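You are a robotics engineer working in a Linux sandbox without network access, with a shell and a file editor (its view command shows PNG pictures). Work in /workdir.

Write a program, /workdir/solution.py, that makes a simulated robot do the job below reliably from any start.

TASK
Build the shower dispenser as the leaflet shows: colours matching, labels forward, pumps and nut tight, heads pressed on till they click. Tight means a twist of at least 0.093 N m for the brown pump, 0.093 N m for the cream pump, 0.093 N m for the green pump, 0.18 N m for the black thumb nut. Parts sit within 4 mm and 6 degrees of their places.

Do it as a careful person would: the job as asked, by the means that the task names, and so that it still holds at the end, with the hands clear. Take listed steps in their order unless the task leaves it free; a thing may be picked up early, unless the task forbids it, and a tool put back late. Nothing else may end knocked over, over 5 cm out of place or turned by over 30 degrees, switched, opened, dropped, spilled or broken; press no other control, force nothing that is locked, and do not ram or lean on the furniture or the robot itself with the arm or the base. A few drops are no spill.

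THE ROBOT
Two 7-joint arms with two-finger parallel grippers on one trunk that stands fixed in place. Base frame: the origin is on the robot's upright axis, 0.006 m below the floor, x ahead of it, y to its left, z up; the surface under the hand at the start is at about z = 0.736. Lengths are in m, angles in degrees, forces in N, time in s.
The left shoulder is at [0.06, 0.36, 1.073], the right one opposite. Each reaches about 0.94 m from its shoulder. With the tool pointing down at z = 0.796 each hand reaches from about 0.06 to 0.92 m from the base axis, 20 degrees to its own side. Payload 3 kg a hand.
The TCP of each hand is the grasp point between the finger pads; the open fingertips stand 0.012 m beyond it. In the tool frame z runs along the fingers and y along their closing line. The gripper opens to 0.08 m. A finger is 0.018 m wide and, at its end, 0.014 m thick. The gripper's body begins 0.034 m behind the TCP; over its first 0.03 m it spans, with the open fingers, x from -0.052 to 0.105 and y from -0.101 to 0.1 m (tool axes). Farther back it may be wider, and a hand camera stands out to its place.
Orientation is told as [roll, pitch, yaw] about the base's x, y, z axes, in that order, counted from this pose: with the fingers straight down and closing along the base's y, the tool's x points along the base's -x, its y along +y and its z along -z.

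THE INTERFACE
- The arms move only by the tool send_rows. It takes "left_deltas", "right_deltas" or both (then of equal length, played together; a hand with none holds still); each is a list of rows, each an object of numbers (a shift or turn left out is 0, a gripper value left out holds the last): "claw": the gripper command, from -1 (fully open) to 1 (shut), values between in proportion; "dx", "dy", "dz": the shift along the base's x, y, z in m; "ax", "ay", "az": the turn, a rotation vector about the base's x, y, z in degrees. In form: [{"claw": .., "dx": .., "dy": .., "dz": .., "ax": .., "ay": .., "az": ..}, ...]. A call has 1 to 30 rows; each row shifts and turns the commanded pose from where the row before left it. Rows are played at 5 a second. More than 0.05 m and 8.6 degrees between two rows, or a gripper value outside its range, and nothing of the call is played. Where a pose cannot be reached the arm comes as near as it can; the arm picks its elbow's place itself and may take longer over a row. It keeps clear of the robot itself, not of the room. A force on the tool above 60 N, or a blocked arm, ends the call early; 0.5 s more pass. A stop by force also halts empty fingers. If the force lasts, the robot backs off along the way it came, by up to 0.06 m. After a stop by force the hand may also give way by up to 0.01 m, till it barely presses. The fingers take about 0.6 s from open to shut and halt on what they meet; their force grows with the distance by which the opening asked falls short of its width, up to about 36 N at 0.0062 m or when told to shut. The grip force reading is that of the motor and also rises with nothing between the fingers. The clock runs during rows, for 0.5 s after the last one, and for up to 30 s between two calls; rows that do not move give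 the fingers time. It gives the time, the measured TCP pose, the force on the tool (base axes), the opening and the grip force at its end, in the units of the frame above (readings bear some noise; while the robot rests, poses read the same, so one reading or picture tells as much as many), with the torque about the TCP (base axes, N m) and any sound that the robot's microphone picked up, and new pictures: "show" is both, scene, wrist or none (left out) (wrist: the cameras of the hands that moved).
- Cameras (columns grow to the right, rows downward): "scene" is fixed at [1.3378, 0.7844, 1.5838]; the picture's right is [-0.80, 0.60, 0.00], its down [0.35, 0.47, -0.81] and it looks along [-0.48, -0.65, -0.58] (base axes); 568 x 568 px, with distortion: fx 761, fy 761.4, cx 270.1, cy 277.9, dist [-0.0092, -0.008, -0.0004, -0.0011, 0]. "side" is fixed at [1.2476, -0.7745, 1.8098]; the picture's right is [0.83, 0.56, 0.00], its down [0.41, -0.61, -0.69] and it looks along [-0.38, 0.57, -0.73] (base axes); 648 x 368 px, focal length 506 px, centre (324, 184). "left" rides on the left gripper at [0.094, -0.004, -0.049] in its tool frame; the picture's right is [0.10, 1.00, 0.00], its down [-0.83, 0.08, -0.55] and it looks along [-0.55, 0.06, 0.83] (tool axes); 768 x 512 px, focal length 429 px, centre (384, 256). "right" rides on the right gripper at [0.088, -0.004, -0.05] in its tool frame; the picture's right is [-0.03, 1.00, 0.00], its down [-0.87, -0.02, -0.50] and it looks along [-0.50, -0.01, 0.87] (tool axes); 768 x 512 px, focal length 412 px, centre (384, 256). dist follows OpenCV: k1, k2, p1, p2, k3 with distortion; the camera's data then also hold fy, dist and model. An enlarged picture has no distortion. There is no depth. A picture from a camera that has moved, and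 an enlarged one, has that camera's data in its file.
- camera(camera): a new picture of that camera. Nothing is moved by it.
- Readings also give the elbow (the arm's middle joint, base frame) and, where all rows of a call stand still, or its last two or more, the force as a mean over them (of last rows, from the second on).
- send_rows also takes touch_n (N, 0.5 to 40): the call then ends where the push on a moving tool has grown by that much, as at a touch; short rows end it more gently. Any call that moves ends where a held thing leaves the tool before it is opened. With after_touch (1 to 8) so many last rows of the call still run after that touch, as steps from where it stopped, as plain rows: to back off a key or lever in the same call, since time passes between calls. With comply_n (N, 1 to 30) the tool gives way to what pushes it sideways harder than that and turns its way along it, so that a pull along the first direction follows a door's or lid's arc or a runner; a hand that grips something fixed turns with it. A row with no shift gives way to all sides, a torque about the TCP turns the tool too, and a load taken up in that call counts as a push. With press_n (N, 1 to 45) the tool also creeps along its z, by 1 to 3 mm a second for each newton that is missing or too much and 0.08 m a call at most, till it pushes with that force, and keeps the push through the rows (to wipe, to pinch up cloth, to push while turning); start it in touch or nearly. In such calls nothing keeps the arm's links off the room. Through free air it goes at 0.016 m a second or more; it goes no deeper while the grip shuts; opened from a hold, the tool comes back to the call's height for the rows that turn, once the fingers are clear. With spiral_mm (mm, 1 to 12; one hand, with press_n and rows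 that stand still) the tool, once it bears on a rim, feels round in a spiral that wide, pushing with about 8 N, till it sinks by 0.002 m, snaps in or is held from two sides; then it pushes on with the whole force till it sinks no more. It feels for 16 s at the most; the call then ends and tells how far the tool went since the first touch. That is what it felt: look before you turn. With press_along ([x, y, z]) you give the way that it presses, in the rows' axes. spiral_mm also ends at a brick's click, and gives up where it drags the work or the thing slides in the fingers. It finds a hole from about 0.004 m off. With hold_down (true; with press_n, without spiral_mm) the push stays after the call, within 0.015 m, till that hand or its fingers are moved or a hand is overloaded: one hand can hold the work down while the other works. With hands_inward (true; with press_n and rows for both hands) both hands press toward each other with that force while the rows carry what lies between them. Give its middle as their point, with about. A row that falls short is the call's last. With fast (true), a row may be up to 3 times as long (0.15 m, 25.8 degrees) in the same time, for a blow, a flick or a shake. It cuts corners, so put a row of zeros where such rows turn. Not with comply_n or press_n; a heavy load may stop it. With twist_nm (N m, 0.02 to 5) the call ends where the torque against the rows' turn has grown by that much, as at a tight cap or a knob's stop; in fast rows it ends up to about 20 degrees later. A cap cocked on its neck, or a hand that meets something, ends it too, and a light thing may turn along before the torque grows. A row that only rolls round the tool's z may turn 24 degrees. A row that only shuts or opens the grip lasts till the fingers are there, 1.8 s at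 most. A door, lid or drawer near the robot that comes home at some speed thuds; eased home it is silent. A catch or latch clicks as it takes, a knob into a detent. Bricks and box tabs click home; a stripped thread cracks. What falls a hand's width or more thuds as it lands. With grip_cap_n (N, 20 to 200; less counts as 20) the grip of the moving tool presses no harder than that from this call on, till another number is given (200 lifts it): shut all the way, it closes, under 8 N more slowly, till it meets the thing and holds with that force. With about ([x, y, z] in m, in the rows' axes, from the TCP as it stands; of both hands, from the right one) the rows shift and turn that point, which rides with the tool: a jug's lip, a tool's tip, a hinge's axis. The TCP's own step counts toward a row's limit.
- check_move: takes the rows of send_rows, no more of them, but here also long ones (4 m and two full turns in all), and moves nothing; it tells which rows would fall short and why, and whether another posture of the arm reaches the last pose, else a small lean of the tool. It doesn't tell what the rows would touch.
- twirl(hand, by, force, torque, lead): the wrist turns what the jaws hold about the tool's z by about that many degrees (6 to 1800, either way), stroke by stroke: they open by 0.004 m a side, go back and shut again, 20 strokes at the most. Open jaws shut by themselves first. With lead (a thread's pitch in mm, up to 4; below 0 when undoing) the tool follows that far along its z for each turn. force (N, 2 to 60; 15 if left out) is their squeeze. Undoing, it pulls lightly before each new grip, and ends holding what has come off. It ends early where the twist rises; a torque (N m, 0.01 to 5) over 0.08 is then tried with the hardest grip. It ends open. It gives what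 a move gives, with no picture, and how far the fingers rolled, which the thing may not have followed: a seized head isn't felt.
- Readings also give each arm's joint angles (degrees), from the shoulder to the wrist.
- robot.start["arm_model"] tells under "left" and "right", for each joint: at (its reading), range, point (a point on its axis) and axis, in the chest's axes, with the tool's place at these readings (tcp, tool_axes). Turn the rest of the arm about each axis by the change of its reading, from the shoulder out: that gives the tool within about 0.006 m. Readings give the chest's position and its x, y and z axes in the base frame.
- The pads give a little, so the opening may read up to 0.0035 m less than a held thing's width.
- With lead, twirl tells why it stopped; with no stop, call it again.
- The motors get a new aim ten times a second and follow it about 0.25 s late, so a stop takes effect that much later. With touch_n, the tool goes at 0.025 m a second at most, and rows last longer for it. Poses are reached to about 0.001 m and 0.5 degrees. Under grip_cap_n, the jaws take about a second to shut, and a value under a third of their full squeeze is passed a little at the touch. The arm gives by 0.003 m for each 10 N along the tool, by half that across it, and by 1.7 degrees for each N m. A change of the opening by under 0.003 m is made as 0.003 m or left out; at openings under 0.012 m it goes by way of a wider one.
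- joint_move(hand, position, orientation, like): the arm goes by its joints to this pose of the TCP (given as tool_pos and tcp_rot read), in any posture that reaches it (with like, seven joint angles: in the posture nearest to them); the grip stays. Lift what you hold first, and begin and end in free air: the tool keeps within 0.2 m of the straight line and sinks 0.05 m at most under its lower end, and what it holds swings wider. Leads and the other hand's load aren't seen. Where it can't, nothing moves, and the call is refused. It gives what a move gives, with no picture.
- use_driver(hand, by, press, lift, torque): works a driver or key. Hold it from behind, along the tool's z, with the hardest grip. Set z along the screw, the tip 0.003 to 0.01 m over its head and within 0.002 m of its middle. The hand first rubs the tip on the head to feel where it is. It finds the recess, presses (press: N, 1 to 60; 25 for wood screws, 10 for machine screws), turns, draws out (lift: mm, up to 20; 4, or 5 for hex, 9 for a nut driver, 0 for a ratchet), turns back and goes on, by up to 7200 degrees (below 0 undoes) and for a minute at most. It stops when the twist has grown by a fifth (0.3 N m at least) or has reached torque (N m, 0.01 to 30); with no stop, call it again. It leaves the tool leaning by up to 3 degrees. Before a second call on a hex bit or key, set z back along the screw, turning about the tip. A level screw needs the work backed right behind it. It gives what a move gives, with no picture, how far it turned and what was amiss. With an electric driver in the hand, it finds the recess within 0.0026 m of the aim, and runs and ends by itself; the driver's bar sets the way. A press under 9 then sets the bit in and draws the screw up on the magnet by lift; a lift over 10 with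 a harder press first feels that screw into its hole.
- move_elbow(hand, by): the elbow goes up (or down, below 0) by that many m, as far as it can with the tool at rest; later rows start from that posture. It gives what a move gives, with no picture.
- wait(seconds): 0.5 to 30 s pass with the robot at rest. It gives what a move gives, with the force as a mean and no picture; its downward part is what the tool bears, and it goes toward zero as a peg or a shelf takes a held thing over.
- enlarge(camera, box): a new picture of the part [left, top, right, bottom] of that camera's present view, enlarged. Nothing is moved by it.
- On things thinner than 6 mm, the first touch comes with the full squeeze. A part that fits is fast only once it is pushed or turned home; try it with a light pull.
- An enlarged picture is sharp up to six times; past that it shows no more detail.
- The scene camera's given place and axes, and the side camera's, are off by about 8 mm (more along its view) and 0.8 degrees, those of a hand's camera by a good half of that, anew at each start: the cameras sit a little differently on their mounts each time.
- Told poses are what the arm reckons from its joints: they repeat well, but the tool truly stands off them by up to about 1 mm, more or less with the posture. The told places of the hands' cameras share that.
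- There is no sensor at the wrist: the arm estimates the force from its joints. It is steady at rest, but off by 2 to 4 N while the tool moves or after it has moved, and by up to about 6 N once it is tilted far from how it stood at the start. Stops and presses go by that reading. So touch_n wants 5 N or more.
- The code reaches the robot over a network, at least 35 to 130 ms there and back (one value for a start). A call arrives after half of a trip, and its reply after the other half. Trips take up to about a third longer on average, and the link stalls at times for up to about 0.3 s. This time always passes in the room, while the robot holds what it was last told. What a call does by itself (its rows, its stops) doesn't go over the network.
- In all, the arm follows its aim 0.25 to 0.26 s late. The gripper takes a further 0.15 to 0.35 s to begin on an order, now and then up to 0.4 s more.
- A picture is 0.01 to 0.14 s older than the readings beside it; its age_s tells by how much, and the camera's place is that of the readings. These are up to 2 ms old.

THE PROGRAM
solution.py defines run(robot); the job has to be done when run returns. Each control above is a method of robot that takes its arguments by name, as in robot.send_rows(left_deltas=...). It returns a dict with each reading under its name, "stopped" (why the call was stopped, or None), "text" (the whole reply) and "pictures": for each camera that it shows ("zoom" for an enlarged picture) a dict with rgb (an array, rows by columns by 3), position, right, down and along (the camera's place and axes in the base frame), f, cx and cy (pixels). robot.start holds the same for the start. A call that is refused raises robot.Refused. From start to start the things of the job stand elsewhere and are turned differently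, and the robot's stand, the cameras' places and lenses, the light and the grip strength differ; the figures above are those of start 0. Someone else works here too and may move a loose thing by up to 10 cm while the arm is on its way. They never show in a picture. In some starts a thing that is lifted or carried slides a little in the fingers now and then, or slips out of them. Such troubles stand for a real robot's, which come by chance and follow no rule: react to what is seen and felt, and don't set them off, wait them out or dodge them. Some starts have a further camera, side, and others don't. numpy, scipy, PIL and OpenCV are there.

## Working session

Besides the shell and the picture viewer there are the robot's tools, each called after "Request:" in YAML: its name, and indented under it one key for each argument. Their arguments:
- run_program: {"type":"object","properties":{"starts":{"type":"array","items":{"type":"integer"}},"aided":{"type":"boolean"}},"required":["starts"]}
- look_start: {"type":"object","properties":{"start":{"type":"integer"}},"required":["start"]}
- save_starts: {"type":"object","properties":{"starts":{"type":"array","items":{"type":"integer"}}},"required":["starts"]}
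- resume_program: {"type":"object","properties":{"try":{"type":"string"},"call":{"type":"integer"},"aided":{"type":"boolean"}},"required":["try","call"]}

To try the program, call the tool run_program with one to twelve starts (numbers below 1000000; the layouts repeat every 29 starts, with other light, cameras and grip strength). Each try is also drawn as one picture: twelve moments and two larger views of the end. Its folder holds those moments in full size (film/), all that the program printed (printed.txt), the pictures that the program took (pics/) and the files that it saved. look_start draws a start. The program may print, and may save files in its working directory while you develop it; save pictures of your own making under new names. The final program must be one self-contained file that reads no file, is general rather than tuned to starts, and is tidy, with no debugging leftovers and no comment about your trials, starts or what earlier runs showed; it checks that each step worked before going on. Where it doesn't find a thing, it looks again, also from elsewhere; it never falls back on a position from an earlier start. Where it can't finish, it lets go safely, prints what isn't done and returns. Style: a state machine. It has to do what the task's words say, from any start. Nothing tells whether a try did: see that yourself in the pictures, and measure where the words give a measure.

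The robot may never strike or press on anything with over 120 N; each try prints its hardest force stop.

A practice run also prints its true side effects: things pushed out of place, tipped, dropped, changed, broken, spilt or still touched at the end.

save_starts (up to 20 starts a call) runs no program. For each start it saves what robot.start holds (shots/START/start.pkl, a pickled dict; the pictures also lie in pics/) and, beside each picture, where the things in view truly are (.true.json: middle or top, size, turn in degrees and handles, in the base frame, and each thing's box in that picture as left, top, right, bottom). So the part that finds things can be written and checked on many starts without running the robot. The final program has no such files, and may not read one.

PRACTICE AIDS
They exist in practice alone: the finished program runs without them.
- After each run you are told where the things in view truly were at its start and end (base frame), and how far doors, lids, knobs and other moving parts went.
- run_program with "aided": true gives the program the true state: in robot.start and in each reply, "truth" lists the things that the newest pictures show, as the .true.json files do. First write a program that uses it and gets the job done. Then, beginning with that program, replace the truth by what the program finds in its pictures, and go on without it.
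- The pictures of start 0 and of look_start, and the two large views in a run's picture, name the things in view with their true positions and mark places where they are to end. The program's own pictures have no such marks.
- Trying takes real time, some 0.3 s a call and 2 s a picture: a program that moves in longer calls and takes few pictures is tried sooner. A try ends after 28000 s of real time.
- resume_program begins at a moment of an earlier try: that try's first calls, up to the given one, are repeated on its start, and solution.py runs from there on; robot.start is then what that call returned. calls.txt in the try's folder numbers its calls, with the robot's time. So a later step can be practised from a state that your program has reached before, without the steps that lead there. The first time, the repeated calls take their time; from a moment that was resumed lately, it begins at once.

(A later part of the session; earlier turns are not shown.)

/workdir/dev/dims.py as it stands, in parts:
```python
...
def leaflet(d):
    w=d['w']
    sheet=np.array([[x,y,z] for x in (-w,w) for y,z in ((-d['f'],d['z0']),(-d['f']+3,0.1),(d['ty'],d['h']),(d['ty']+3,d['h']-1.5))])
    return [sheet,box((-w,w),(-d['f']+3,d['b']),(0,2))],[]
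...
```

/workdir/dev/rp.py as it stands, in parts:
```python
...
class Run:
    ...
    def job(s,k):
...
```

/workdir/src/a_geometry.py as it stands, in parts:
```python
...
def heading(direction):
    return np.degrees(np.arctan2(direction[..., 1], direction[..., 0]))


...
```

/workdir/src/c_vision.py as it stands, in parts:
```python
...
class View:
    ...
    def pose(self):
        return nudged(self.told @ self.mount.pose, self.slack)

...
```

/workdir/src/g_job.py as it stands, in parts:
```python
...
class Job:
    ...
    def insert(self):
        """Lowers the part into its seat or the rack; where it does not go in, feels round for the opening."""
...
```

```bash
cd /workdir; cat src/d_scene.py
```

```text
from c_vision import *
# ---------------------------------------------------------------- the scene

class Obstacles:
    """Points to keep clear of, above a ground whose height is given by a function."""

    FAR = 0.025

    def __init__(self, points, ground=lambda points: -1):
        self.points, self.ground = points, ground
        self.tree = cKDTree(points, balanced_tree=False, compact_nodes=False)

    def close_by(self):
        """The same obstacles, quicker to ask since gaps are told only up to a few millimetres."""
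        other = copy.copy(self)
        other.FAR = 6 * MM
        return other

    def gaps(self, centres, radii):
        """The least gap that each group of balls leaves."""
        distance = self.tree.query(centres, distance_upper_bound=np.max(radii) + self.FAR, eps=0.02)[0]
        return (np.minimum(distance, centres[..., 2] - self.ground(centres)) - radii).min(-1, initial=self.FAR)


class Part(Body):
    """A loose part of the kit. Its pose is None while it is not known where it is."""

    def __init__(self, kind, colour, shape):
        super().__init__(shape)
        self.kind, self.colour, self.name = kind, colour, f"{colour} {kind}"
        self.round, self.faced = kind in ("pump", "nut"), kind != "bottle"
        self.handled = self.fastened = self.done = self.sought = False
        self.tries, self.last_seen, self.hope = 0, None, None
        self.clarity = 0.45 if self.name == "green head" else 0.62
        self.core = (shape.solids[0].min(0) + shape.solids[0].max(0)) / 2

    @property
    def centre(self):
        return apply(self.pose, self.core)

    def lose(self):
        self.last_seen, self.pose = self.centre, None

    def lies(self):
        """The orientations in which the part can rest, as poses that put its core at the origin."""
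        side = turn(X, 90)
        ways = {"bottle": [(np.eye(4), 90, 10), (side, 360, 10), (turn(X, 55), 360, 15)],
                "pump": [(side, 360, 6), (turn(X, 79), 360, 6), (np.eye(4), 1, 1)],
                "plate": [(np.eye(4), 360, 4), (turn(X, 171), 360, 4)],
                "nut": [(np.eye(4), 1, 1), (side, 180, 20)],
                "head": [(way, 360, 15) for way in [*turn(X, [0, -25, 25, 180]), *side @ turn(Z, [-76, 76])]]}
        turns = [turn(Z, np.arange(0, span, step)) @ way for way, span, step in ways[self.kind]]
        return np.concatenate(turns) @ shift(-self.core)


class Scene:
    """What is known about the things on the table."""

    def __init__(self):
        self.fixture = self.holder = self.leaflet = self.basket = None
        self.parts, self.order = {}, COLOURS
        self.random, self.mishaps, self.eased = np.random.default_rng(0), [], []

    @property
    def furniture(self):
        return [body for body in (self.fixture, self.holder, self.leaflet, self.basket) if body]

    def furnish(self, fixture, scale):
        self.fixture = Body(Shape(*bench_pieces(), scale, spacing=4, grain=3), fixture.pose)
        self.holder = Body(Shape(*holder_pieces(), scale, spacing=3, grain=3), fixture.pose)
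        self.unit = scale * MM
        self.table = fixture.pose @ shift(-Z * BOARD_DEPTH * self.unit)
        for kind, make in PART_SHAPES.items():
            shape = make(scale)
            for colour in {"plate": ["steel"], "nut": ["black"]}.get(kind, COLOURS):
                self.parts[kind, colour] = Part(kind, colour, shape)

    def at(self, millimetres):
        """Points of the fixture."""
        return apply(self.fixture.pose, np.asarray(millimetres) * self.unit)

    def seat(self, part):
        """The pose of a part in the finished dispenser."""
        if part.kind in ("plate", "nut"):
            point = {"plate": [0, POCKETS[1, 1], POST[2]], "nut": POST + Z * PLATE}[part.kind]
        else:
            point = POCKETS[self.order.index(part.colour)] + Z * SEAT_HEIGHTS[part.kind]
        return self.holder.pose @ shift(np.array(point) * self.unit)

    def misfit(self, part):
        """How far a part is beside its seat and above it, in millimetres, and by how many degrees it is turned."""
        local = inverse(self.seat(part)) @ part.pose
        point = (POST[1] - POCKETS[1, 1]) * Y * (part.kind == "plate")
        offset = apply(local, point * self.unit) / self.unit - point
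        return norm(offset[:2]), offset[2], max(tilt(local), 0 if part.round else abs(heading(local[:3, 0])))

    def bodies(self, without=()):
        return [body for body in (*self.furniture, *self.parts.values()) if body.pose is not None and body not in without]

    def loose(self):
        return [part for part in self.parts.values() if part.pose is not None and not part.done]

    def supposing(self, places):
        """A copy of the scene in which some parts have these other places, or none."""
        other = copy.copy(self)
        other.parts = {key: copy.copy(part) if part in places else part for key, part in self.parts.items()}
        for part, place in places.items():
            other.parts[part.kind, part.colour].pose = place
        return other

    def holds(self, point):
        """Whether a point lies over the holder or a hole of the rack."""
        over_holder = (np.abs(apply(inverse(self.holder.pose), point)[:2]) < np.array([95, 45]) * self.unit).all()
        return over_holder or norm(self.at(RACK_HOLES) - point).min() < 0.015

    def dread(self, tools):
        """A cost for tool poses that are like those at which something has gone wrong."""
        return sum(1.2 * np.exp(-apart(tools, mishap, 0.03, 25) ** 2) for mishap in self.mishaps if tools.size)

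    def ground(self, points, overhang=0):
        """The height of the board, for points up to so many millimetres beyond its edge, or else of the table."""
        if self.fixture is None:
            return TABLE_HEIGHT + 0.29
        x, y = np.moveaxis((points - self.fixture.pose[:3, 3]) @ self.fixture.pose[:3, :2] / self.unit, -1, 0)
        inside = (np.abs(x) < BOARD_X[1] + overhang) & (y > BOARD_Y[0] - overhang) & (y < BOARD_Y[1] + overhang)
        return np.where(inside, self.fixture.pose[2, 3], self.table[2, 3])

    def obstacles(self, without=()):
        skins = [apply(body.pose, body.shape.skin) for body in self.bodies(without)]
        return Obstacles(np.vstack(skins + [np.zeros((1, 3))]), self.ground)

    def clearance(self, points, without=(), most=0.015):
        """The least gap from each group of points to the bodies; below zero where it sinks into one."""
        return np.min([body.clearances(points, most).min(-1) for body in self.bodies(without)], axis=0)

    def balance(self, view):
        if self.fixture is None:
            return view
        board = self.at(box(np.linspace(*BOARD_X, 90), np.linspace(*BOARD_Y, 36), [2]))
        wood = self.at(box(np.linspace(-400, 400, 60), (-260, -230, -200, -185, 125, 140, 155), [2 - BOARD_DEPTH]))
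        view.balance(*(spots[view.sees(spots, self.bodies())] for spots in (board, wood)))
        return view

    # -- finding parts

    def tint(self, colour, points, views, others, doubt=0.1):
        """How surely each point shows this colour in all views that see it."""
        total = count = 0
        for view in views:
            seen = view.sees(points, others)
            total, count = total + seen * np.sqrt(view.shows(colour, points)), count + seen
        return (total / (count + doubt)) ** 2

    def seeds(self, part, views, near, radius):
        """Places where the part may rest, since its colour stands out just above them; the likeliest first."""
        size, height = {"bottle": (0.02, 0.024), "plate": (0.04, 0.004)}.get(part.kind, (0.01, 0.012))
        step, others = size / 2.5, self.bodies([part])
        span = np.arange(-radius, radius, step)
        cells = box(span, span, [0]) + near
        cells[:, 2] = self.ground(cells, 45 * (part.kind == "plate"))
        tint = np.zeros(len(cells))
        local = np.abs(apply(inverse(self.table), cells)[:, :2]) / [0.42, 0.26]
        remoteness = np.clip(local.max(1), 1, None)
        close = (local < [1.6, 1.35]).all(1)
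        tint[close] = self.tint(part.colour, cells[close] + height * Z, views, others, 1.0)
        tint = tint.reshape(len(span), -1)
        blob = ndimage.gaussian_filter(tint, 1.3) - 0.9 * ndimage.gaussian_filter(tint, 5)
        peaks = np.flatnonzero((blob == ndimage.maximum_filter(blob, 7)) & (blob > 0.025))
        seeds = list(cells[peaks[np.argsort(-blob.ravel()[peaks] / remoteness[peaks] ** 3)]])
        perches = list(self.at(RACK_HOLES + Z * TUBE_END)) * (part.kind == "pump")
        if part.handled:
            tops = thinned(self.obstacles([part, self.leaflet, self.basket]).points, 0.006)
            tops = tops[(tops[:, 2] > self.ground(tops) + 0.01) & (norm((tops - near)[:, :2]) < radius)]
            tint = self.tint(part.colour, tops + height * Z, views, others, 1.0)
            perches += list(thinned(tops[np.argsort(-tint)[:min(30, (tint > 0.15).sum())]], 0.03)[:3])
        return seeds[:1] + perches + seeds[1:24]

    def lift(self, part):
        """How far the part is above the ground."""
        corners = apply(part.pose, part.shape.corners)
        return np.percentile(corners[:, 2] - self.ground(corners), 3)

    def sunk(self, part, place, depth):
        """Whether a part at this place would be that deep in the furniture or in what is already built."""
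        if part.kind == "bottle" and self.holds(place[:3, 3]):
            return False
        return self.clearance(apply(place, part.shape.solids[0]), [part] + self.loose()) < -depth

    def credit(self, part, views):
        """How well the views bear out the part's outline and colour at its pose."""
        if self.lift(part) < -5 * MM or self.sunk(part, part.pose, 4.5 * MM):
            return 0
        others, solid = self.bodies([part]), part.shape.solids[0]
        inner = apply(part.pose, part.core + 0.6 * (solid - part.core)[::len(solid) // 40 + 1])
        sights = np.array([view.sees(inner, others) for view in views])
        seen, lone = sights.any(0), sights.any(1).sum() < min(2, len(views))
        tint = self.tint(part.colour, inner[seen], views, others).mean() if seen.any() else 0
        return agreement(part, views, others) * min(1 - 0.25 * lone, 0.4 + 1.5 * tint, 0.6 + seen.mean())

    def bore_shows(self, head, views):
        """Whether the upper end of a head is dark in its middle, as its underside is."""
        end = (HEAD + 0.5 if tilt(head.pose) < 90 else -0.5)
        points = apply(head.pose, np.vstack([ring(1, end, sides=8), ring(7, end, sides=8)]) * self.unit)
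        lights = [view.hues(points)[0] for view in views if view.sees(points, self.bodies(), 0).all()]
        return sum(np.median(light[8:]) - light[:8].mean() - 0.2 for light in lights) > 0

    def seems_flipped(self, part, views):
        """Whether a head or the nut, whose outlines hardly tell it, lies the other way up than supposed."""
        upward = part.pose[2, 2]
        if part.kind == "head" and abs(upward) > 0.7:
            return self.bore_shows(part, views) == (upward > 0)
        return part.kind == "nut" and abs(upward) > 0.95 and 2.8 * MM < -upward * self.lift(part) < 7 * MM

    def refine(self, part, guess, views):
        """Fits the part from a close guess. Gives its credit and its pose."""
        part.pose, others = guess, self.bodies([part])
        fit(part, views, (4, 2.5, 1.5), others)
        if self.seems_flipped(part, views):
            part.pose = part.pose @ about(part.core, turn(Y, 180))
            fit(part, views, (4, 2.5, 1.5), others)
        return self.credit(part, views), part.pose

    def settle(self, part, guess, views):
        """Like refine(), from a rough guess."""
        for blur in (4 * MM, 3 * MM):
            spins = self.random.normal(size=(60, 3)) * 2.2 * blur / part.shape.radius * (np.arange(60) > 0)[:, None]
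            poses = about(apply(guess, part.core), pose(Rotation.from_rotvec(spins).as_matrix())) @ guess
            guess = likeliest(part.shape, poses, box(*[np.arange(-2, 3) * 0.7 * blur] * 3), views,
                              self.bodies([part]), blur)
        return self.refine(part, guess, views)

    def guesses(self, part, seed, views):
        """The three best poses for a part that rests near the seed, each with its score."""
        lies, found = part.lies(), []
        blur, count = {"bottle": (4.5 * MM, 7), "plate": (5 * MM, 14)}.get(part.kind, (3 * MM, 4))
        moves = box(*[np.arange(-count, count + 1) * blur] * 2, [0])
        poses = shift(seed - np.outer(apply(lies, part.shape.corners)[..., 2].min(1), Z)) @ lies
        scores = likeness(part.shape, poses, moves, views, self.bodies([part]), blur)
        for _ in range(3):
            which, move = np.unravel_index(scores.argmax(), scores.shape)
            found.append((scores[which, move], shift(moves[move]) @ poses[which]))
            scores[norm(difference(poses, poses[which])[:, 3:]) < 0.7] = 0
        return [(score, place) for score, place in found if not self.sunk(part, place, 0.01)]

    def find(self, part, views):
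        """Seeks a part: round where it should be, or else all over the table. Tells whether it was found."""
        before, found = part.pose, [(0.7 * part.clarity, None)]
        seeds = self.seeds(part, views, *((self.fixture.middle, 0.65) if before is None else (part.centre, 0.15)))
        if before is not None:
            credit, place = self.refine(part, before, views)
            found.append((credit + 0.04, place))
        if part.handled and found[-1][0] < part.clarity:
            found += [self.refine(part, shift(rise * MM * Z) @ self.seat(part), views) for rise in (0, 5, 10)]
        for first in range(0, len(seeds), 4):
            guesses = [guess for seed in seeds[first:first + 4] for guess in self.guesses(part, seed, views)]
            guesses.sort(key=lambda guess: -guess[0])
            found += [self.settle(part, guess, views) for score, guess in guesses[:4]
                      if score > max(0.8 * guesses[0][0], 0.2)]
            if max(credit for credit, _ in found) > part.clarity:
                break
        part.pose = max(found, key=lambda item: item[0])[1]
        if before is not None:
            part.last_seen = apply(before, part.core)
        if part.kind == "bottle":
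            self.keep_face(part, before)
        if part.pose is not None and part.kind != "pump" and abs(self.lift(part)) < 3 * MM \
                and np.radians(tilt(part.pose)) * part.shape.radius < 3 * MM:
            part.pose = about(part.centre, swing(part.pose[:3, 2], Z)) @ part.pose
            part.pose = shift(-Z * self.lift(part)) @ part.pose
        return part.pose is not None

    def follow(self, body, views, riders=()):
        """The step by which a body that slides on the table, with its riders, has moved from where it should be."""
        def tried(start, reaches, freedom, doubt):
            body.move(difference(before, start), riders)
            fit(body, views, reaches, others, freedom, riders=riders)
            found = agreement(body, views, others) - doubt, body.pose
            body.move(difference(body.pose, before), riders)
            return found

        others, before = self.bodies([body]), body.pose
        places = [(max(agreement(body, views, others), 0.4), before), tried(before, (4, 2.5, 1.5), NUDGED, 0)]
        if places[-1][0] < 0.55 and any(view.sees(apply(before, body.shape.points)).mean() > 0.3 for view in views):
            places.append(tried(before, (25, 15, 8, 4, 2), LEVEL, 0.15))
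            if places[-1][0] < 0.55 and body is self.holder:
                places.append(tried(self.scan(body, views, self.bodies([body, *riders])), (10, 6, 4, 2), LEVEL, 0.15))
        return difference(before, max(places, key=lambda item: item[0])[1])

    @staticmethod
    def scan(body, views, others):
        """A rough pose for a body that has been moved by up to a hand's width."""
        turns, found = about(body.middle, turn(Z, np.arange(-40, 41, 5))) @ body.pose, []
        moves = box(*[np.arange(-3, 4) * 6 * MM] * 2, [0])
        for offset in box(*[np.arange(-2, 3) * 42 * MM] * 2, [0]):
            scores = likeness(body.shape, shift(offset) @ turns, moves, views, others, 4 * MM)
            which, move = np.unravel_index(scores.argmax(), scores.shape)
            found.append((scores.max(), shift(offset + moves[move]) @ turns[which]))
        return max(found, key=lambda item: item[0])[1]

    def riders(self, body):
        """What stands on a piece of furniture and goes along when that slides."""
        built = [part for part in self.parts.values() if part.done]
        if body is not self.fixture:
            return built if body is self.holder else []
        lying = [part for part in self.loose() if self.lift(part) < 0.01]
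        return [self.holder] + built + [part for part in lying if self.ground(part.centre) > self.table[2, 3]]

    def track(self, views):
        """Follows the board and the holder, which slide when they are pushed."""
        self.fixture.move(self.follow(self.fixture, views), self.riders(self.fixture))
        self.holder.move(self.follow(self.holder, views, self.riders(self.holder)), self.riders(self.holder))

    def opening(self, part):
        """A point just over the neck, stem or stud that takes a part."""
        if part.kind in ("plate", "nut"):
            return apply(self.holder.pose, np.r_[POST[:2], STUD_TOP + 2] * self.unit)
        height = MOUTH if part.kind == "pump" else SEAT_HEIGHTS["pump"] + STEM_TOP
        return apply(self.seat(self.parts["bottle", part.colour]), (height + 3) * Z * self.unit)

    def sight_seat(self, part, views):
        """The seat of a part in the hand, shifted to where the views show the neck, stem or stud that takes it."""
        scene = self.supposing({part: None})
        scene.track(views)
        if part.kind == "bottle":
            return self.seat(part)
        taker = self.parts.get(({"pump": "bottle", "head": "pump"}.get(part.kind), part.colour))
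        mate = Body(taker.shape, self.seat(taker)) if taker else Body(stud_shape(self.unit / MM), self.holder.pose)
        before = mate.middle
        fit(mate, views, (3, 2, 1, 0.6), scene.bodies([taker or self.holder]), SHIFTED)
        return shift((mate.middle - before) * [1, 1, 0]) @ self.seat(part)

    def review(self, views, subject):
        """Follows whatever else has moved, among the things that these views of a subject show well."""
        self.track(views)
        for part in (part for part in self.loose() if part is not subject):
            skin, others = apply(part.pose, part.shape.skin[::20]), self.bodies([part])
            in_view = all(view.sees(skin, others).mean() > 0.7 for view in views)
            if in_view and self.credit(part, views) < 0.6 * part.clarity:
                self.find(part, views)

    # -- print and colours

    def read_order(self, views):
        """Which colour goes into which pocket, by the tags on the holder's front."""
        tags = [apply(self.holder.pose, box(x + np.linspace(-20, 20, 9), [TAG_Y], (16, 31)) * self.unit)
                for x in POCKETS[:, 0]]
        tints = {colour: [self.tint(colour, tag, views, self.bodies()).mean() for tag in tags] for colour in COLOURS}
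        self.order = max(itertools.permutations(COLOURS),
                         key=lambda order: sum(tints[colour][k] for k, colour in enumerate(order)))

    @staticmethod
    def keep_face(bottle, before):
        """A bottle's label is still known to be on the same face only if the bottle is much where it was."""
        bottle.faced &= before is not None and bottle.pose is not None
        if bottle.faced:
            ways = bottle.pose @ turn(Z, SQUARE)
            changes = apart(ways, before, 0.015, 23)
            bottle.pose, bottle.faced = ways[changes.argmin()], bool(changes.min() < 1)

    def read_label(self, bottle, views):
        """Turns a bottle's frame to where its label is. Gives the normals of the faces that are still in doubt."""
        faces, strengths = bottle.pose @ turn(Z, SQUARE), np.full(4, np.nan)
        heights = np.add.outer(LABEL_ROWS, np.add.outer((-1.5, 0, 1.5), (-0.7, 0, 0.7)))
        patch = box(np.arange(-13, 13, 0.5), [-BOTTLE_HALF], heights.ravel()) * self.unit
        for (k, face), view in itertools.product(enumerate(faces), views):
            points = apply(face, patch)
            if angle(view.eye - points.mean(0), -face[:3, 1]) < 68 and view.sees(points[::37], self.bodies([bottle])).all():
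                light = view.hues(points)[0].reshape(-1, *heights.shape).mean((0, 3))
                below, name, above = light * (-4 if bottle.colour == "cream" else 1)
                strengths[k] = np.fmax(strengths[k], (name - np.maximum(below, above)).max())
        unseen = np.isnan(strengths)
        if (strengths > 0.1).any() or unseen.sum() <= 1:
            bottle.pose, bottle.faced = faces[np.where(unseen, 0.1, strengths).argmax()], True
        elif not unseen[0]:
            bottle.faced = False
        return -faces[unseen & (not bottle.faced), :3, 1]
```

```bash
cd /workdir; sed -n 272,330p src/f_plan.py; cat dev/dj.py; ls runs | tail -20
```

```text
    def to_rack(self):
        holes = self.scene.at(RACK_HOLES)
        depths = np.outer(np.r_[np.arange(-65, -12, 4), 8], Z) * self.scene.unit
        holes = holes[self.scene.clearance(holes[:, None] + depths, [self.part, self.scene.fixture]) > 6 * MM]
        drop, spin, hole = box((0, 8, 22), np.arange(0, 360, 20), range(len(holes))).reshape(-1, 3).T
        rests = shift(holes[hole.astype(int)]) @ turn(Z, spin)
        goals = shift(np.outer(drop * MM, Z)) @ rests

        def dislike(grip):
            out_of_sight = apply(inverse(grip.poses), self.part.core)[0] < -0.015
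            return 2.0 * out_of_sight

        return self.leading_on("rack", goals, rests, drop / 20, RISE["pump"], Planner.to_seat, dislike)

    def spot_costs(self, points, radius=0.02):
        """How unfit places are for the part: too near other things, or too far from the arms that need it."""
        def distance(height):
            standing = self.others.points[self.others.points[:, 2] > self.scene.fixture.pose[2, 3] + height]
            return cKDTree(thinned(standing[:, :2], 0.003)).query(points[:, :2])[0]

        def stretch(hands):
            return np.min([norm((points - hand.chain.points[0])[:, :2]) for hand in hands], axis=0)

        room = distance(MM) - radius
        takers = {pick.hand for pick in self.picks if pick.cost < self.pick_cost + 2} or self.hands
        return (2 * np.exp(-room / 0.02) + 3 * np.exp(-distance(0.035) / 0.05)
                + sum(15 * np.clip(stretch(hands) - 0.73, 0, None) for hands in (takers, [self.builder])))

    def spots(self, radius):
        """Free places with their costs: on the board and, for small parts, on top of the rack or the fitted plate."""
        scene, inset, plate = self.scene, radius / MM + 10, self.scene.parts["plate", "steel"]
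        cells = scene.at(box(np.arange(BOARD_X[0] + inset, BOARD_X[1] - inset, 10),
                             np.arange(BOARD_Y[0] + inset, BOARD_Y[1] - inset, 10), [0]))
        costs, found = self.spot_costs(cells, radius) + 0.2 * scene.random.random(len(cells)), []
        for _ in range(16):
            found.append((cells[costs.argmin()], costs.min()))
            costs[norm(cells - found[-1][0]) < 0.06] = np.inf
        if self.part.kind in ("nut", "head"):
            found += [(ledge, 3.5) for ledge in scene.at((RACK_HOLES[1:] + RACK_HOLES[:-1]) / 2)]
            if scene.parts["nut", "black"].done:
                found += [(ledge, 3.5) for ledge in apply(plate.pose, box((-52, 52), [40], [PLATE]) * scene.unit)]
        spots, costs = map(np.array, zip(*found))
        turns = (turn(Z, ALL_ROUND[::3])[:, None] @ turn(Y, np.array([0, -0.75, 0.75]) * min(SEAT_LEAN[self.part.kind], 40)))
        tools = (shift(spots + 0.02 * Z)[:, None, None] @ turns @ pose(TOOL_DOWN)).reshape(-1, 4, 4)
        able = tool_room(tools, 0.04, self.others) > LEAST_GAP
        able[able] = np.isfinite(self.builder.reach(tools[able], self.others)[1])
        costs += 2.5 * ~able.reshape(len(spots), -1).any(1)
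        return [(spots[k], costs[k]) for k in np.argsort(costs)[:7]]

    def to_spot(self, up, sequel):
        """A move that sets the part on a free spot, with this direction of its own upward."""
        if not self.picks:
            return None
        shape, goals, rests, costs = self.part.shape, [], [], []
        spins, now = turn(Z, ALL_ROUND[::3]), self.place[2, :3]
        lie = swing(up, Z) @ shift(-shape.middle)
        slants = [slant for slant in (0, 10, 20) if slant == 0 or (angle(now, up) > 50 and self.part.kind != "bottle")]
        for spot, cost in self.spots(min(norm(apply(lie, shape.corners)[:, :2]).max(), 0.042)):
"""dev only: appended after the built program; logs states, true errors, overlays and light snapshots"""
import sys; sys.path[:0]=['/workdir/dev']
from harness import Logged,overlay
import pickle,time,traceback,os
TN={'bottle':'dispenser bottle','pump':'pump','head':'pump head'}
def tname(p): return {'plate':'lock plate','nut':'black thumb nut'}.get(p.kind) or f'{p.colour} {TN[p.kind]}'
def terr(job,p):
    t=job.robot.truth.get(tname(p))
    if p.pose is None: return 'LOST'+(str(t['centre']) if t else '')
    s='tilt %.1f'%tilt(p.pose)
    if t: s+='/%s err %s yaw %.1f'%(t.get('tilt'),((p.middle-t['centre'])/MM).round(1),wrap(heading(p.pose[:3,0])-t['yaw']))
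    m=job.scene.misfit(p)
    return s+(' misfit %.1f %.1f %.1f'%m if m[0]<15 else '')
def snap(job):
    S=job.scene
    if S.fixture is None: return None
    return dict(n=job.robot.n,unit=S.unit,fix=S.fixture.pose,holder=S.holder.pose,table=S.table,order=S.order,mishaps=list(S.mishaps),furn=[(b.shape.solids,b.pose) for b in S.furniture[2:]],
      parts={k:{a:v for a,v in p.__dict__.items() if a!='shape'} for k,p in S.parts.items()},part=job.part and (job.part.kind,job.part.colour),
      hands=[dict(pose=h.pose,aim=h.aim,posture=h.posture,width=h.width,hold=h.hold,illusion=h.illusion,grip=h.grip and h.grip.__dict__,mount=dict(h.mount.__dict__),load=h.load and (h.load.kind,h.load.colour)) for h in job.hands])
STATES=[n for n,f in Job.__dict__.items() if callable(f) and n not in('run','__init__')]
def wrapstate(name):
    f=getattr(Job,name)
    def g(self,*a):
        if a: return f(self,*a)
        self.robot.state=name; t0=time.process_time(); self.snaps.append((name,snap(self)))
        print(f"[{len(self.snaps)-1}] {name.upper()} {self.part.name if self.part else ''} t={self.robot.clock:.0f}")
        if sum(n=='recover' for n,_ in self.snaps)>int(open('/workdir/LIMIT').read()): raise KeyboardInterrupt
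        if self.robot.clock>2800: raise KeyboardInterrupt
        try: return f(self)
        finally:
            p,m,S=self.part,self.move,self.scene; o=[]
            if name=='survey' and S.fixture: o=[f'\n      {q.name} {terr(self,q)} {q.faced}' for q in S.parts.values()]+[[q.name for q in self.to_shift],S.unit,len(S.furniture)]
            if name in('plan','contrive') and m: o=[m.purpose,m.hand.name,'lean %.0f w %.1f cost %.1f'%(m.grip.leans,m.grip.widths/MM,m.cost),(m.grip.poses[:3,3]/S.unit).round(0),'SWIVEL'*bool(m.entry is not None and apart(m.entry,m.grip.poses,MM,3)>1)] if m.grip else [m.purpose,m.hand.name,(m.way_out[-1]/MM).round()]
            if name in('inspect','approach','gauge','aim','search'): o=[terr(self,p),p.faced]
            if name in('insert','press','screw','push') and p.pose is not None: o=['misfit %.1f %.1f %.1f'%S.misfit(p),p.fastened]
            if name=='judge': o=['DONE' if p.done else '']
            t=self.robot.truth.get('dispenser holder')
            if name in('aim','inspect') and t: o+=['holder err',((S.holder.middle-t['centre'])/MM).round(1),round(wrap(heading(S.holder.pose[:3,0])-t['yaw']),1)]
            if name=='aim' and m.purpose=='seat': o+=['mate',((m.goal-S.seat(p))[:2,3]/MM).round(1)]
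            if name in('gauge','aim') and m.hand.load: o+=['hold',(difference(inverse(m.grip.poses),m.hand.hold)*([1e3]*3+[57.3]*3)).round(1)]
            if o or time.process_time()-t0>3: print('    =',*o,'cpu %.0f'%(time.process_time()-t0))
            pickle.dump((self.start0,self.snaps,self.shots),open('snaps.pkl','wb'))
    g.__name__=name; setattr(Job,name,g)
for n in STATES: wrapstate(n)
_pic=Hand.picture
def picture(self):
    v=_pic(self); job=self.robot.job; flush(job); job.last=(v,f'{self.robot.n:04d}_{self.robot.state}')
    job.shots.append(dict(n=self.robot.n,k=len(job.snaps)-1,hand=self.name,told=v.told,f=v.f,tool=v.tool,width=v.width,truth=dict(self.robot.truth)))
    return v
def flush(job): pass
Hand.picture=picture
def run(robot):
    real=sys.stdout; sys.stdout=open('log.txt','w',buffering=1); t0=time.time()
    r=Logged(robot); job=r.job=Job(r); job.snaps,job.shots=[],[]
    job.start0={k:v for k,v in robot.start.items() if k!='pictures'}; job.start0['pictures']={n:{**p,'rgb':p['rgb'][:1,:1]} for n,p in robot.start['pictures'].items()}
    try: job.run(job.survey)
    except KeyboardInterrupt: print('STOPPED')
    except Exception: traceback.print_exc(file=sys.stdout)
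    print('END t=%.0f real %.0f'%(r.clock,time.time()-t0)); sys.stdout=real
    L=open('log.txt').read().splitlines(); print(*[l[:110] for l in L if l.startswith('Trouble')][:6],*L[-2:],sep='\n')
030_start28
030_start3
030_start7
031_start0
032_start1
032_start14
032_start15
032_start16
032_start17
032_start4
032_start8
032_start9
033_start10
033_start11
034_start12
034_start13
034_start18
034_start19
034_start5
034_start6
```

```bash
cd /workdir; cat dev/rp.py; cat dev/mv.py; python tools/lg.py 034_start13 -q | head -120
```

```text
"""offline replay of a dev run's snapshots and pictures"""
import sys,pickle,glob,time; sys.path[:0]=['/workdir/src','/workdir/tools']
import numpy; numpy.set_printoptions(suppress=True,legacy='1.25',linewidth=200)
from g_job import *
from common import grid
TN={'bottle':'dispenser bottle','pump':'pump','head':'pump head'}
def tname(p): return {'plate':'lock plate','nut':'black thumb nut'}.get(p.kind) or f'{p.colour} {TN[p.kind]}'
class Run:
    def __init__(s,name):
        s.dir=sorted(glob.glob(f'/workdir/runs/*{name}'))[-1]; s.start,s.snaps,s.shots=pickle.load(open(s.dir+'/snaps.pkl','rb')); s.Refused=KeyError
        s.files=sorted((f for f in glob.glob(s.dir+'/pics/*.png') if not f.split('/')[-1].startswith('000_')),key=lambda f:int(f.split('/')[-1].split('_')[0])); s.j=None
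    def job(s,k):
        d=s.snaps[k][1]
        if s.j is None:
            s.j=j=Job(s); S=j.scene; S.furnish(Body(None,d['fix']),d['unit']/MM)
            S.leaflet,S.basket,*_=[Body(Shape([c/MM for c in so],spacing=8,grain=5),p) for so,p in d['furn']]+[None]
        j=s.j; S=j.scene; S.fixture.pose,S.holder.pose,S.table,S.order,S.mishaps=d['fix'],d['holder'],d['table'],d['order'],list(d['mishaps'])
        for key,p in S.parts.items(): p.__dict__.update(d['parts'][key])
        for h,e in zip(j.hands,d['hands']):
            h.mount.__dict__.update(e['mount']); h.illusion=e.get('illusion'); h.pose,h.aim,h.posture,h.width,h.hold=(e[a] for a in('pose','aim','posture','width','hold')); h.grip=e['grip'] and Grips(**e['grip']); h.load=e['load'] and S.parts[e['load']]
        j.part=d['part'] and S.parts[d['part']]
        return j
    def views(s,k):
        j=s.job(max(k,1)); out=[]
        for f,sh in zip(s.files,s.shots):
            if sh['k']==k:
                T=sh['told']; h=j.hands[HANDS.index(sh['hand'])]
                v=View(dict(rgb=cv2.imread(f)[...,::-1],f=sh['f'],cx=384,cy=256,right=T[:3,0],down=T[:3,1],along=T[:3,2],position=T[:3,3]),h.mount,sh['tool'],sh['width']); v.truth=sh['truth']; v.hand=h
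                out.append(j.scene.balance(v))
        return out
def draw(view,bodies,others=None,k=1,col=(255,0,255),img=None):
    img=cv2.resize(view.rgb,None,fx=k,fy=k,interpolation=cv2.INTER_CUBIC) if img is None else img
    for b in bodies:
        if b.pose is None: continue
        t=Trace(b,view,[o for o in (bodies if others is None else others) if o.pose is not None],3000)
        for p in (view.project(apply(b.pose,b.shape.points[t.index]))[0]+0.5)*k-0.5: cv2.circle(img,tuple(np.round(p*8).astype(int).tolist()),6,col,-1,cv2.LINE_AA,3)
    return img
def crop(img,view,point,half,k=1):
    c=np.clip(view.project(point)[0],half,view.size-half).astype(int)*k; return img[c[1]-half*k:c[1]+half*k,c[0]-half*k:c[0]+half*k]
def show(imgs,n=2,W=1150):
    g=grid([np.ascontiguousarray(i[...,::-1]) for i in imgs],n); k=min(1,W/g.shape[1]); cv2.imwrite('/workdir/v/a.png',cv2.resize(g,None,fx=k,fy=k,interpolation=cv2.INTER_AREA))
def err(p,v): t=v.truth[tname(p)]; return ((p.middle-t['centre'])/MM).round(1),round(wrap(heading(p.pose[:3,0])-t['yaw']),1),tilt(p.pose).round(1),t.get('tilt')
def D(a,b): return (difference(a,b)*([1e3]*3+[57.3]*3)).round(1)
if __name__=='__main__':
    R=Run(sys.argv[1]); out=[]
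    for k in map(int,sys.argv[2:]):
        vs=R.views(k); j=R.job(min(k+1,len(R.snaps)-1))
        for v in vs:
            if v.hand.load: v.hand.load.pose=v.tool@v.hand.hold
            out.append(draw(v,j.scene.bodies()))
    show(out)
# when did furniture move?
from rp import *
R=Run(sys.argv[1]); last={}
for sh in R.shots:
    for n,t in sh['truth'].items():
        if any(w in n for w in('holder','board','leaflet','basket')):
            v=np.r_[np.array(t['centre'])*1000,t['yaw']]
            if n in last and np.abs(v-last[n]).max()>1.5: print(sh['k'],R.snaps[sh['k']][0],n.split()[-1],(v-last[n]).round(0),end=' | '); last[n]=v
            last.setdefault(n,v)
print()
4 PLAN bhe spot right lean 20 w 23.8 cost 1.6 [-1. 2. 21.]
17 PLAN bbo seat right lean 0 w 21.3 cost 0.6 [ 0. 0. 96.]
23 INSER bbo misfit 0.5 0.7 0.2 False pecks 1
30 PLAN gbo seat right lean 0 w 21.3 cost 0.6 [ 0. 0. 96.]
36 INSER gbo misfit 0.9 1.2 0.3 False pecks 1
43 PLAN cbo seat right lean 0 w 21.3 cost 0.8 [ 0. 0. 96.]
49 INSER cbo misfit 1.0 -0.8 0.2 False pecks 1
56 PLAN bpu seat left lean 80 w 29.3 cost 3.2 [0. 5. 9.]
62 INSER bpu misfit 0.3 7.1 0.2 False pecks 1
64 SCREW bpu misfit 1.8 1.5 0.0 cpu 0
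70 PLAN cpu seat left lean 30 w 29.3 cost 3.0 [ 0. 3. 17.]
76 INSER cpu misfit 1.7 5.5 0.1 False pecks 2
78 SCREW cpu misfit 2.5 0.3 0.0 cpu 0
84 PLAN gpu seat left lean 30 w 29.3 cost 2.5 [ 0. 2. 17.]
90 INSER gpu misfit 3.3 5.4 0.2 False pecks 2
92 SCREW gpu misfit 2.8 0.2 0.0 cpu 0
98 PLAN spl seat right lean 15 w 2.0 cost 2.0 [-32. -22. 18.]
100 #353 r [0.0, 0.0, 50.0] {touch_n: 15} z 0.7953 F [0.2, 0.0, -0.2] w 0.0 g 26.4 STOP row 2: the held thing left the tool | hardest press of base, trunk or arm so far: 31 N
100 Trouble: the steel plate slipped out of the fingers
103 SEARC spl tilt 3.8/4 err [ 0.2 -0.1 -0.1] yaw -0.5 cpu 2
107 PLAN spl seat right lean 10 w 2.0 cost 1.8 [-32. -22. 18.]
113 INSER spl misfit 0.5 1.0 0.2 False pecks 1
120 PLAN bnu spot left lean 20 w 22.9 cost 3.2 [-2. 0. 19.]
121 Trouble: the black nut is not where it was
128 PLAN bnu spot left lean 20 w 22.9 cost 3.1 [-2. -1. 19.]
139 PLAN bnu seat right lean 0 w 22.9 cost 1.4 [ 0. 0. 16.]
145 INSER bnu misfit 0.7 7.4 0.1 False pecks 1
147 SCREW bnu misfit 1.1 1.8 0.0 cpu 0
154 PLAN bhe seat right lean 0 w 23.8 cost 0.6 [ 0. 0. 16.]
160 INSER bhe misfit 0.6 2.1 0.2 False pecks 1
161 #539 r [0.0, 0.0, -45.0] {touch_n: 40} z 0.8834 F [-3.5, -0.4, 4.6] w 22.6 g 34.0 STOP row 8: touch | heard: snap hardest press of base, trunk or arm so far: 31 N
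168 PLAN che seat left lean 0 w 23.8 cost 0.8 [ 0. 0. 16.]
174 INSER che misfit 0.9 1.6 0.1 False pecks 1
175 #581 l [0.0, 0.0, -45.0] {touch_n: 22} z 0.8843 F [-0.1, 0.5, 0.9] w 22.9 g 33.8 STOP row 6: touch | heard: snap hardest press of base, trunk or arm so far: 31 N
182 PLAN ghe spot right lean 0 w 23.8 cost 1.9 [ 0. 0. 24.]
193 PLAN ghe seat right lean 0 w 23.8 cost 0.7 [ 0. 0. 16.]
199 INSER ghe misfit 0.5 2.1 0.3 False pecks 1
200 #649 r [0.0, 0.0, -45.0] {touch_n: 22} z 0.8842 F [0.6, 1.7, 1.8] w 22.9 g 33.9 STOP row 5: touch | heard: snap hardest press of base, trunk or arm so far: 31 N
206 The dispenser is built.
206 END t=1496 real 2124
```

```bash
cd /workdir/dev; export OPENBLAS_NUM_THREADS=1; python mv.py 034_start13; python ../tools/lg.py 034_start13 50 68 -v | cut -c1-220; cat > /tmp/a.py <<'E'
import sys; sys.path.insert(0,'/workdir/dev')
from rp import *
R=Run('034_start13')
for sh in R.shots:
    for n,t in sh['truth'].items():
        if 'leaflet' in n and sh['k']<75: print(sh['k'],sh['n'],sh['hand'],t['centre'],t['yaw'],t.get('tilt'))
j=R.job(3); print(j.scene.leaflet.middle, heading(j.scene.leaflet.pose[:3,0]))
E
python /tmp/a.py; ls ../runs/034_start13; cat harness.py | head -60
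```

```text
54 inspect leaflet [-2.  0.  0.  0.] | 61 aim leaflet [-37.   3.   0.   2.] | 61 aim leaflet [-33.  -6.   1.  -2.] | 61 aim leaflet [ 4. -1. -1.  0.] | 64 screw leaflet [-7.  0.  0.  0.] | 
50 #154 r  {w: 29.3} z 0.8495 F [1.1, 1.4, 0.9] w 29.4 g 0.0  |
50 #155 r [0.0, -0.0, 50.0] {touch_n: 15} z 0.8992 F [0.3, 1.1, 0.6] w 29.4 g 0.1  |
51 INSPE cbo tilt 0.1/0 err [0.1 0.5 0.5] yaw -0.4 misfit 0.4 0.7 0.7
52 JUDGE cbo DONE
54 INSPE bpu tilt 86.6/86 err [-0.7 0.2 0.3] yaw -170.9
56 PLAN bpu seat left lean 80 w 29.3 cost 3.2 [0. 5. 9.]
57 #164 l  {w: 41.3} z 1.1927 F [1.6, 1.2, 1.1] w 41.1 g 0.1  |
57 #173 l  {w: 41.3} z 0.8174 F [-0.5, 0.7, 0.7] w 41.1 g 0.1  |
57 APPRO bpu tilt 86.6/86 err [0.5 0.6 0.3] yaw -168.7 cpu 0
58 #175 l [-4.5, 1.2, -49.7] {touch_n: 7} z 0.7671 F [0.0, 1.0, 1.3] w 41.1 g 0.1  |
58 #176 l  {w: 0.0} z 0.7675 F [-0.2, 0.4, 1.9] w 28.9 g 34.1  |
58 #177 l [0.0, 0.0, 10.0] {touch_n: 15} z 0.7764 F [0.6, 0.2, 0.4] w 28.9 g 33.9  |
58 #178 l [0.0, 0.0, 50.0] {touch_n: 15} z 0.8268 F [0.9, 1.7, 0.3] w 28.9 g 34.0  |
59 GAUGE bpu tilt 86.7/87 err [0.5 0.2 0. ] yaw -169.7 hold [-0.7 0.2 0.7 -0. -0.1 0.1]
61 AIM bpu tilt 0.4/0 err [0.2 0.9 1. ] yaw -108.8 misfit 0.5 94.2 0.4 mate [-0.2 0.1] hold [-0.6 -0.6 1.7 -0.2 1.7 0.1]
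62 #202 l [-0.6, -0.9, -0.3]  z 0.9364 F [3.4, 1.2, -0.2] w 28.9 g 33.7  | hardest press of base, trunk or arm so far: 31 N
62 #203 l [0.0, 0.0, -89.0] {touch_n: 6} z 0.8515 F [2.3, 0.6, 0.9] w 28.9 g 34.1 STOP row 30: touch | hardest press of base, trunk or arm so far: 31 N
62 INSER bpu misfit 0.3 7.1 0.2 False pecks 1
63 #204 l  {w: 37.3} z 0.8515 F [2.4, 0.5, 0.4] w 36.9 g 0.1  | hardest press of base, trunk or arm so far: 31 N
63 #205 l [-45.2, -19.6, 8.7] {touch_n: 15} z 0.8595 F [3.6, -0.8, -1.0] w 36.9 g 0.1  | hardest press of base, trunk or arm so far: 31 N
64 #213 r  {w: 41.3} z 0.9097 F [0.5, 0.2, 1.8] w 41.6 g 0.0  | hardest press of base, trunk or arm so far: 31 N
64 #215 r [-0.5, -1.6, -49.9] {touch_n: 7} z 0.8605 F [0.4, 0.2, -0.6] w 41.6 g 0.0  | hardest press of base, trunk or arm so far: 31 N
64 #216 r twirl  {by: 1254.9322568601237, force: 20, torque: 0.08, lead: 3.0} z 0.8540 F [1.7, -1.1, -1.4] w 44.7 g 0.0 STOP the twist at the wrist rose to the torque asked 
64 #217 r   z 0.8543 F [0.6, 0.1, -0.6] w 44.7 g 0.1  | hardest press of base, trunk or arm so far: 31 N
64 #218 r  {w: 0.0} z 0.8543 F [0.4, 0.1, -0.3] w 28.6 g 33.9  | hardest press of base, trunk or arm so far: 31 N
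64 #219 r [0.0, 0.0, -5.0]  z 0.8543 F [-3.0, -1.4, 8.6] w 28.6 g 33.6  | hardest press of base, trunk or arm so far: 31 N
64 #220 r  {twist_nm: 0.17} z 0.8545 F [1.5, 1.3, 1.6] w 28.6 g 34.3 STOP row 5: the torque grew by the amount asked | hardest press of base, trunk or arm so far: 31 N
64 #221 r  {w: 41.3} z 0.8545 F [1.8, 1.4, 0.5] w 41.6 g 0.0  | hardest press of base, trunk or arm so far: 31 N
64 #222 r  {w: 41.3} z 0.8545 F [1.7, 1.6, 0.7] w 41.6 g 0.0  | hardest press of base, trunk or arm so far: 31 N
64 #223 r [0.0, 0.0, 50.0] {touch_n: 15} z 0.9043 F [0.5, 0.1, -0.9] w 41.6 g 0.1  | hardest press of base, trunk or arm so far: 31 N
64 SCREW bpu misfit 1.8 1.5 0.0 cpu 0
65 INSPE bpu tilt 0.3/0 err [-0.6 -0. 0.5] yaw -86.5 misfit 0.7 0.5 0.3
66 JUDGE bpu DONE
68 INSPE cpu tilt 87.1/87 err [-0.2 0.3 0.1] yaw 9.9
0 9 left [0.429, -0.062, 0.871] 83.0 0
0 11 left [0.429, -0.062, 0.871] 83.0 0
0 14 left [0.429, -0.062, 0.871] 83.0 0
0 16 left [0.429, -0.062, 0.871] 83.0 0
0 20 right [0.429, -0.062, 0.871] 83.0 0
0 22 right [0.429, -0.062, 0.871] 83.0 0
0 25 right [0.429, -0.062, 0.871] 83.0 0
0 27 right [0.429, -0.062, 0.871] 83.0 0
2 32 left [0.429, -0.062, 0.871] 83.0 0
2 35 left [0.429, -0.062, 0.871] 83.0 0
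5 42 right [0.429, -0.062, 0.871] 83.0 0
7 47 right [0.429, -0.062, 0.871] 83.0 0
9 55 right [0.429, -0.062, 0.871] 83.0 0
12 61 right [0.429, -0.062, 0.871] 83.0 0
12 63 right [0.429, -0.062, 0.871] 83.0 0
15 65 right [0.429, -0.062, 0.871] 83.0 0
15 68 right [0.429, -0.062, 0.871] 83.0 0
18 71 right [0.429, -0.062, 0.871] 83.0 0
20 76 right [0.429, -0.062, 0.871] 83.0 0
22 82 right [0.429, -0.062, 0.871] 83.0 0
25 88 right [0.429, -0.062, 0.871] 83.0 0
25 91 right [0.429, -0.062, 0.871] 83.0 0
28 93 right [0.429, -0.062, 0.871] 83.0 0
28 96 right [0.429, -0.062, 0.871] 83.0 0
31 99 right [0.429, -0.062, 0.871] 83.0 0
33 104 right [0.429, -0.062, 0.871] 83.0 0
35 112 right [0.429, -0.062, 0.871] 83.0 0
38 118 right [0.429, -0.062, 0.871] 83.0 0
38 120 right [0.429, -0.062, 0.871] 83.0 0
41 123 right [0.429, -0.062, 0.871] 83.0 0
41 125 right [0.429, -0.062, 0.871] 83.0 0
41 127 right [0.429, -0.062, 0.871] 83.0 0
44 131 right [0.429, -0.062, 0.871] 83.0 0
46 136 right [0.429, -0.062, 0.871] 83.0 0
48 151 right [0.429, -0.062, 0.871] 83.0 0
51 157 right [0.429, -0.062, 0.871] 83.0 0
51 159 right [0.429, -0.062, 0.871] 83.0 0
54 161 right [0.429, -0.062, 0.871] 83.0 0
54 163 right [0.427, -0.062, 0.871] 83.0 0
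57 174 left [0.427, -0.062, 0.871] 83.0 0
59 179 left [0.427, -0.062, 0.871] 83.0 0
61 195 left [0.39, -0.059, 0.871] 85.0 0
61 198 left [0.357, -0.065, 0.872] 83.0 2
61 201 left [0.361, -0.066, 0.871] 83.0 0
64 214 right [0.354, -0.066, 0.871] 83.0 0
65 225 right [0.354, -0.066, 0.871] 83.0 0
65 227 right [0.354, -0.066, 0.871] 83.0 0
68 229 right [0.354, -0.066, 0.871] 83.0 0
68 231 right [0.354, -0.066, 0.871] 83.0 0
71 240 left [0.354, -0.066, 0.871] 83.0 0
73 245 left [0.354, -0.066, 0.871] 83.0 0
[ 0.60734721 -0.6526044   0.78147875] 83.32403825272124
calls.txt
film
film.png
log.txt
pics
printed.txt
snaps.pkl
solution.py
"""dev only: logging wrapper round the robot, checkpoints, overlays"""
import numpy; numpy.set_printoptions(suppress=True,legacy='1.25',linewidth=200)
import pickle,time,json,os,re,sys,cv2,numpy as np
class Logged:
    def __init__(s,robot):
        s.r=robot; s.start=robot.start; s.Refused=robot.Refused; s.n=0; s.clock=0; s.state=''; s.truth={t['name']:t for t in robot.start.get('truth',[])}
    def __getstate__(s): return {'start':s.start,'n':s.n,'truth':s.truth}
    def __setstate__(s,d): s.__dict__.update(d)
    def __getattr__(s,name):
        if name.startswith('_') or name=='r': raise AttributeError(name)
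        def call(**k):
            s.n+=1
            if os.path.exists('STOP') or os.path.exists('/workdir/STOP'): raise KeyboardInterrupt
            r=getattr(s.r,name)(**k); s.clock=r.get('clock',s.clock)
            s.truth.update({t['name']:t for t in r.get('truth') or []})
            h=k.get('hand') or ('left' if 'left_deltas' in k else 'right' if 'right_deltas' in k else None)
            if h and (name!='joint_move' or r['stopped'] or 'heard' in r['text']):
                rows=k.get(h+'_deltas',[]); d=[round(1000*sum(x.get(a,0) for x in rows),1) for a in ('dx','dy','dz')]
                opt={a:b for a,b in k.items() if not a.endswith('deltas') and a not in('hand','like','position','orientation')}
                if rows and 'claw' in rows[0]: opt['w']=round(40*(1-rows[0]['claw']),1)
                extra=[l for l in r['text'].splitlines() if l.strip() and not re.match(r'(left|right|stopped|clock|chest|truth|Played \d+ of|played)',l)]
                print(f"   #{s.n} {h[0]} {name[:5]} {d if any(d) else ''} {opt or ''} z {r[h+'_tool_pos'][2]:.4f} F {r[h+'_ft_force']} Tz {r[h+'_ft_torque'][2]} w {1000*r[h+'_gripper_width']:.1f} g {r[h+'_grip_force']} {'STOP '+re.sub(r'; the commanded.*|stopped in | \(.* hand\)','',r['stopped']).replace('the force on the tool changed by as much as was asked','touch') if r['stopped'] else ''} | {' '.join(extra)[:260]}".replace("'",''),flush=True)
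            return r
        return call
def overlay(ns,name,view,bodies,others=None):
    img=view.rgb.copy()
    for b in bodies:
        if b.pose is None: continue
        t=ns['Trace'](b,view,bodies if others is None else others,4000)
        for p in view.project(ns['apply'](b.pose,b.shape.points[t.index]))[0]: cv2.circle(img,tuple(np.round(p*8).astype(int).tolist()),7,(255,0,255),-1,cv2.LINE_AA,3)
    os.makedirs('ov',exist_ok=True); cv2.imwrite(f'ov/{name}.jpg',img[...,::-1],[cv2.IMWRITE_JPEG_QUALITY,92])
def checkpoint(job,tag):
    pickle.dump(job,open(f'ck_{job.robot.n}.pkl','wb')); print('CHECKPOINT',job.robot.n,tag,flush=True)
def restore(robot,path):
    job=pickle.load(open(path,'rb')); job.robot.r=robot; job.robot.Refused=robot.Refused
    r=robot.wait(seconds=0.5); job.robot.n+=1
    for h in job.hands: h.note(r)
    return job

def quiet():
    sys.stdout=open('log.txt','w',buffering=1)
```

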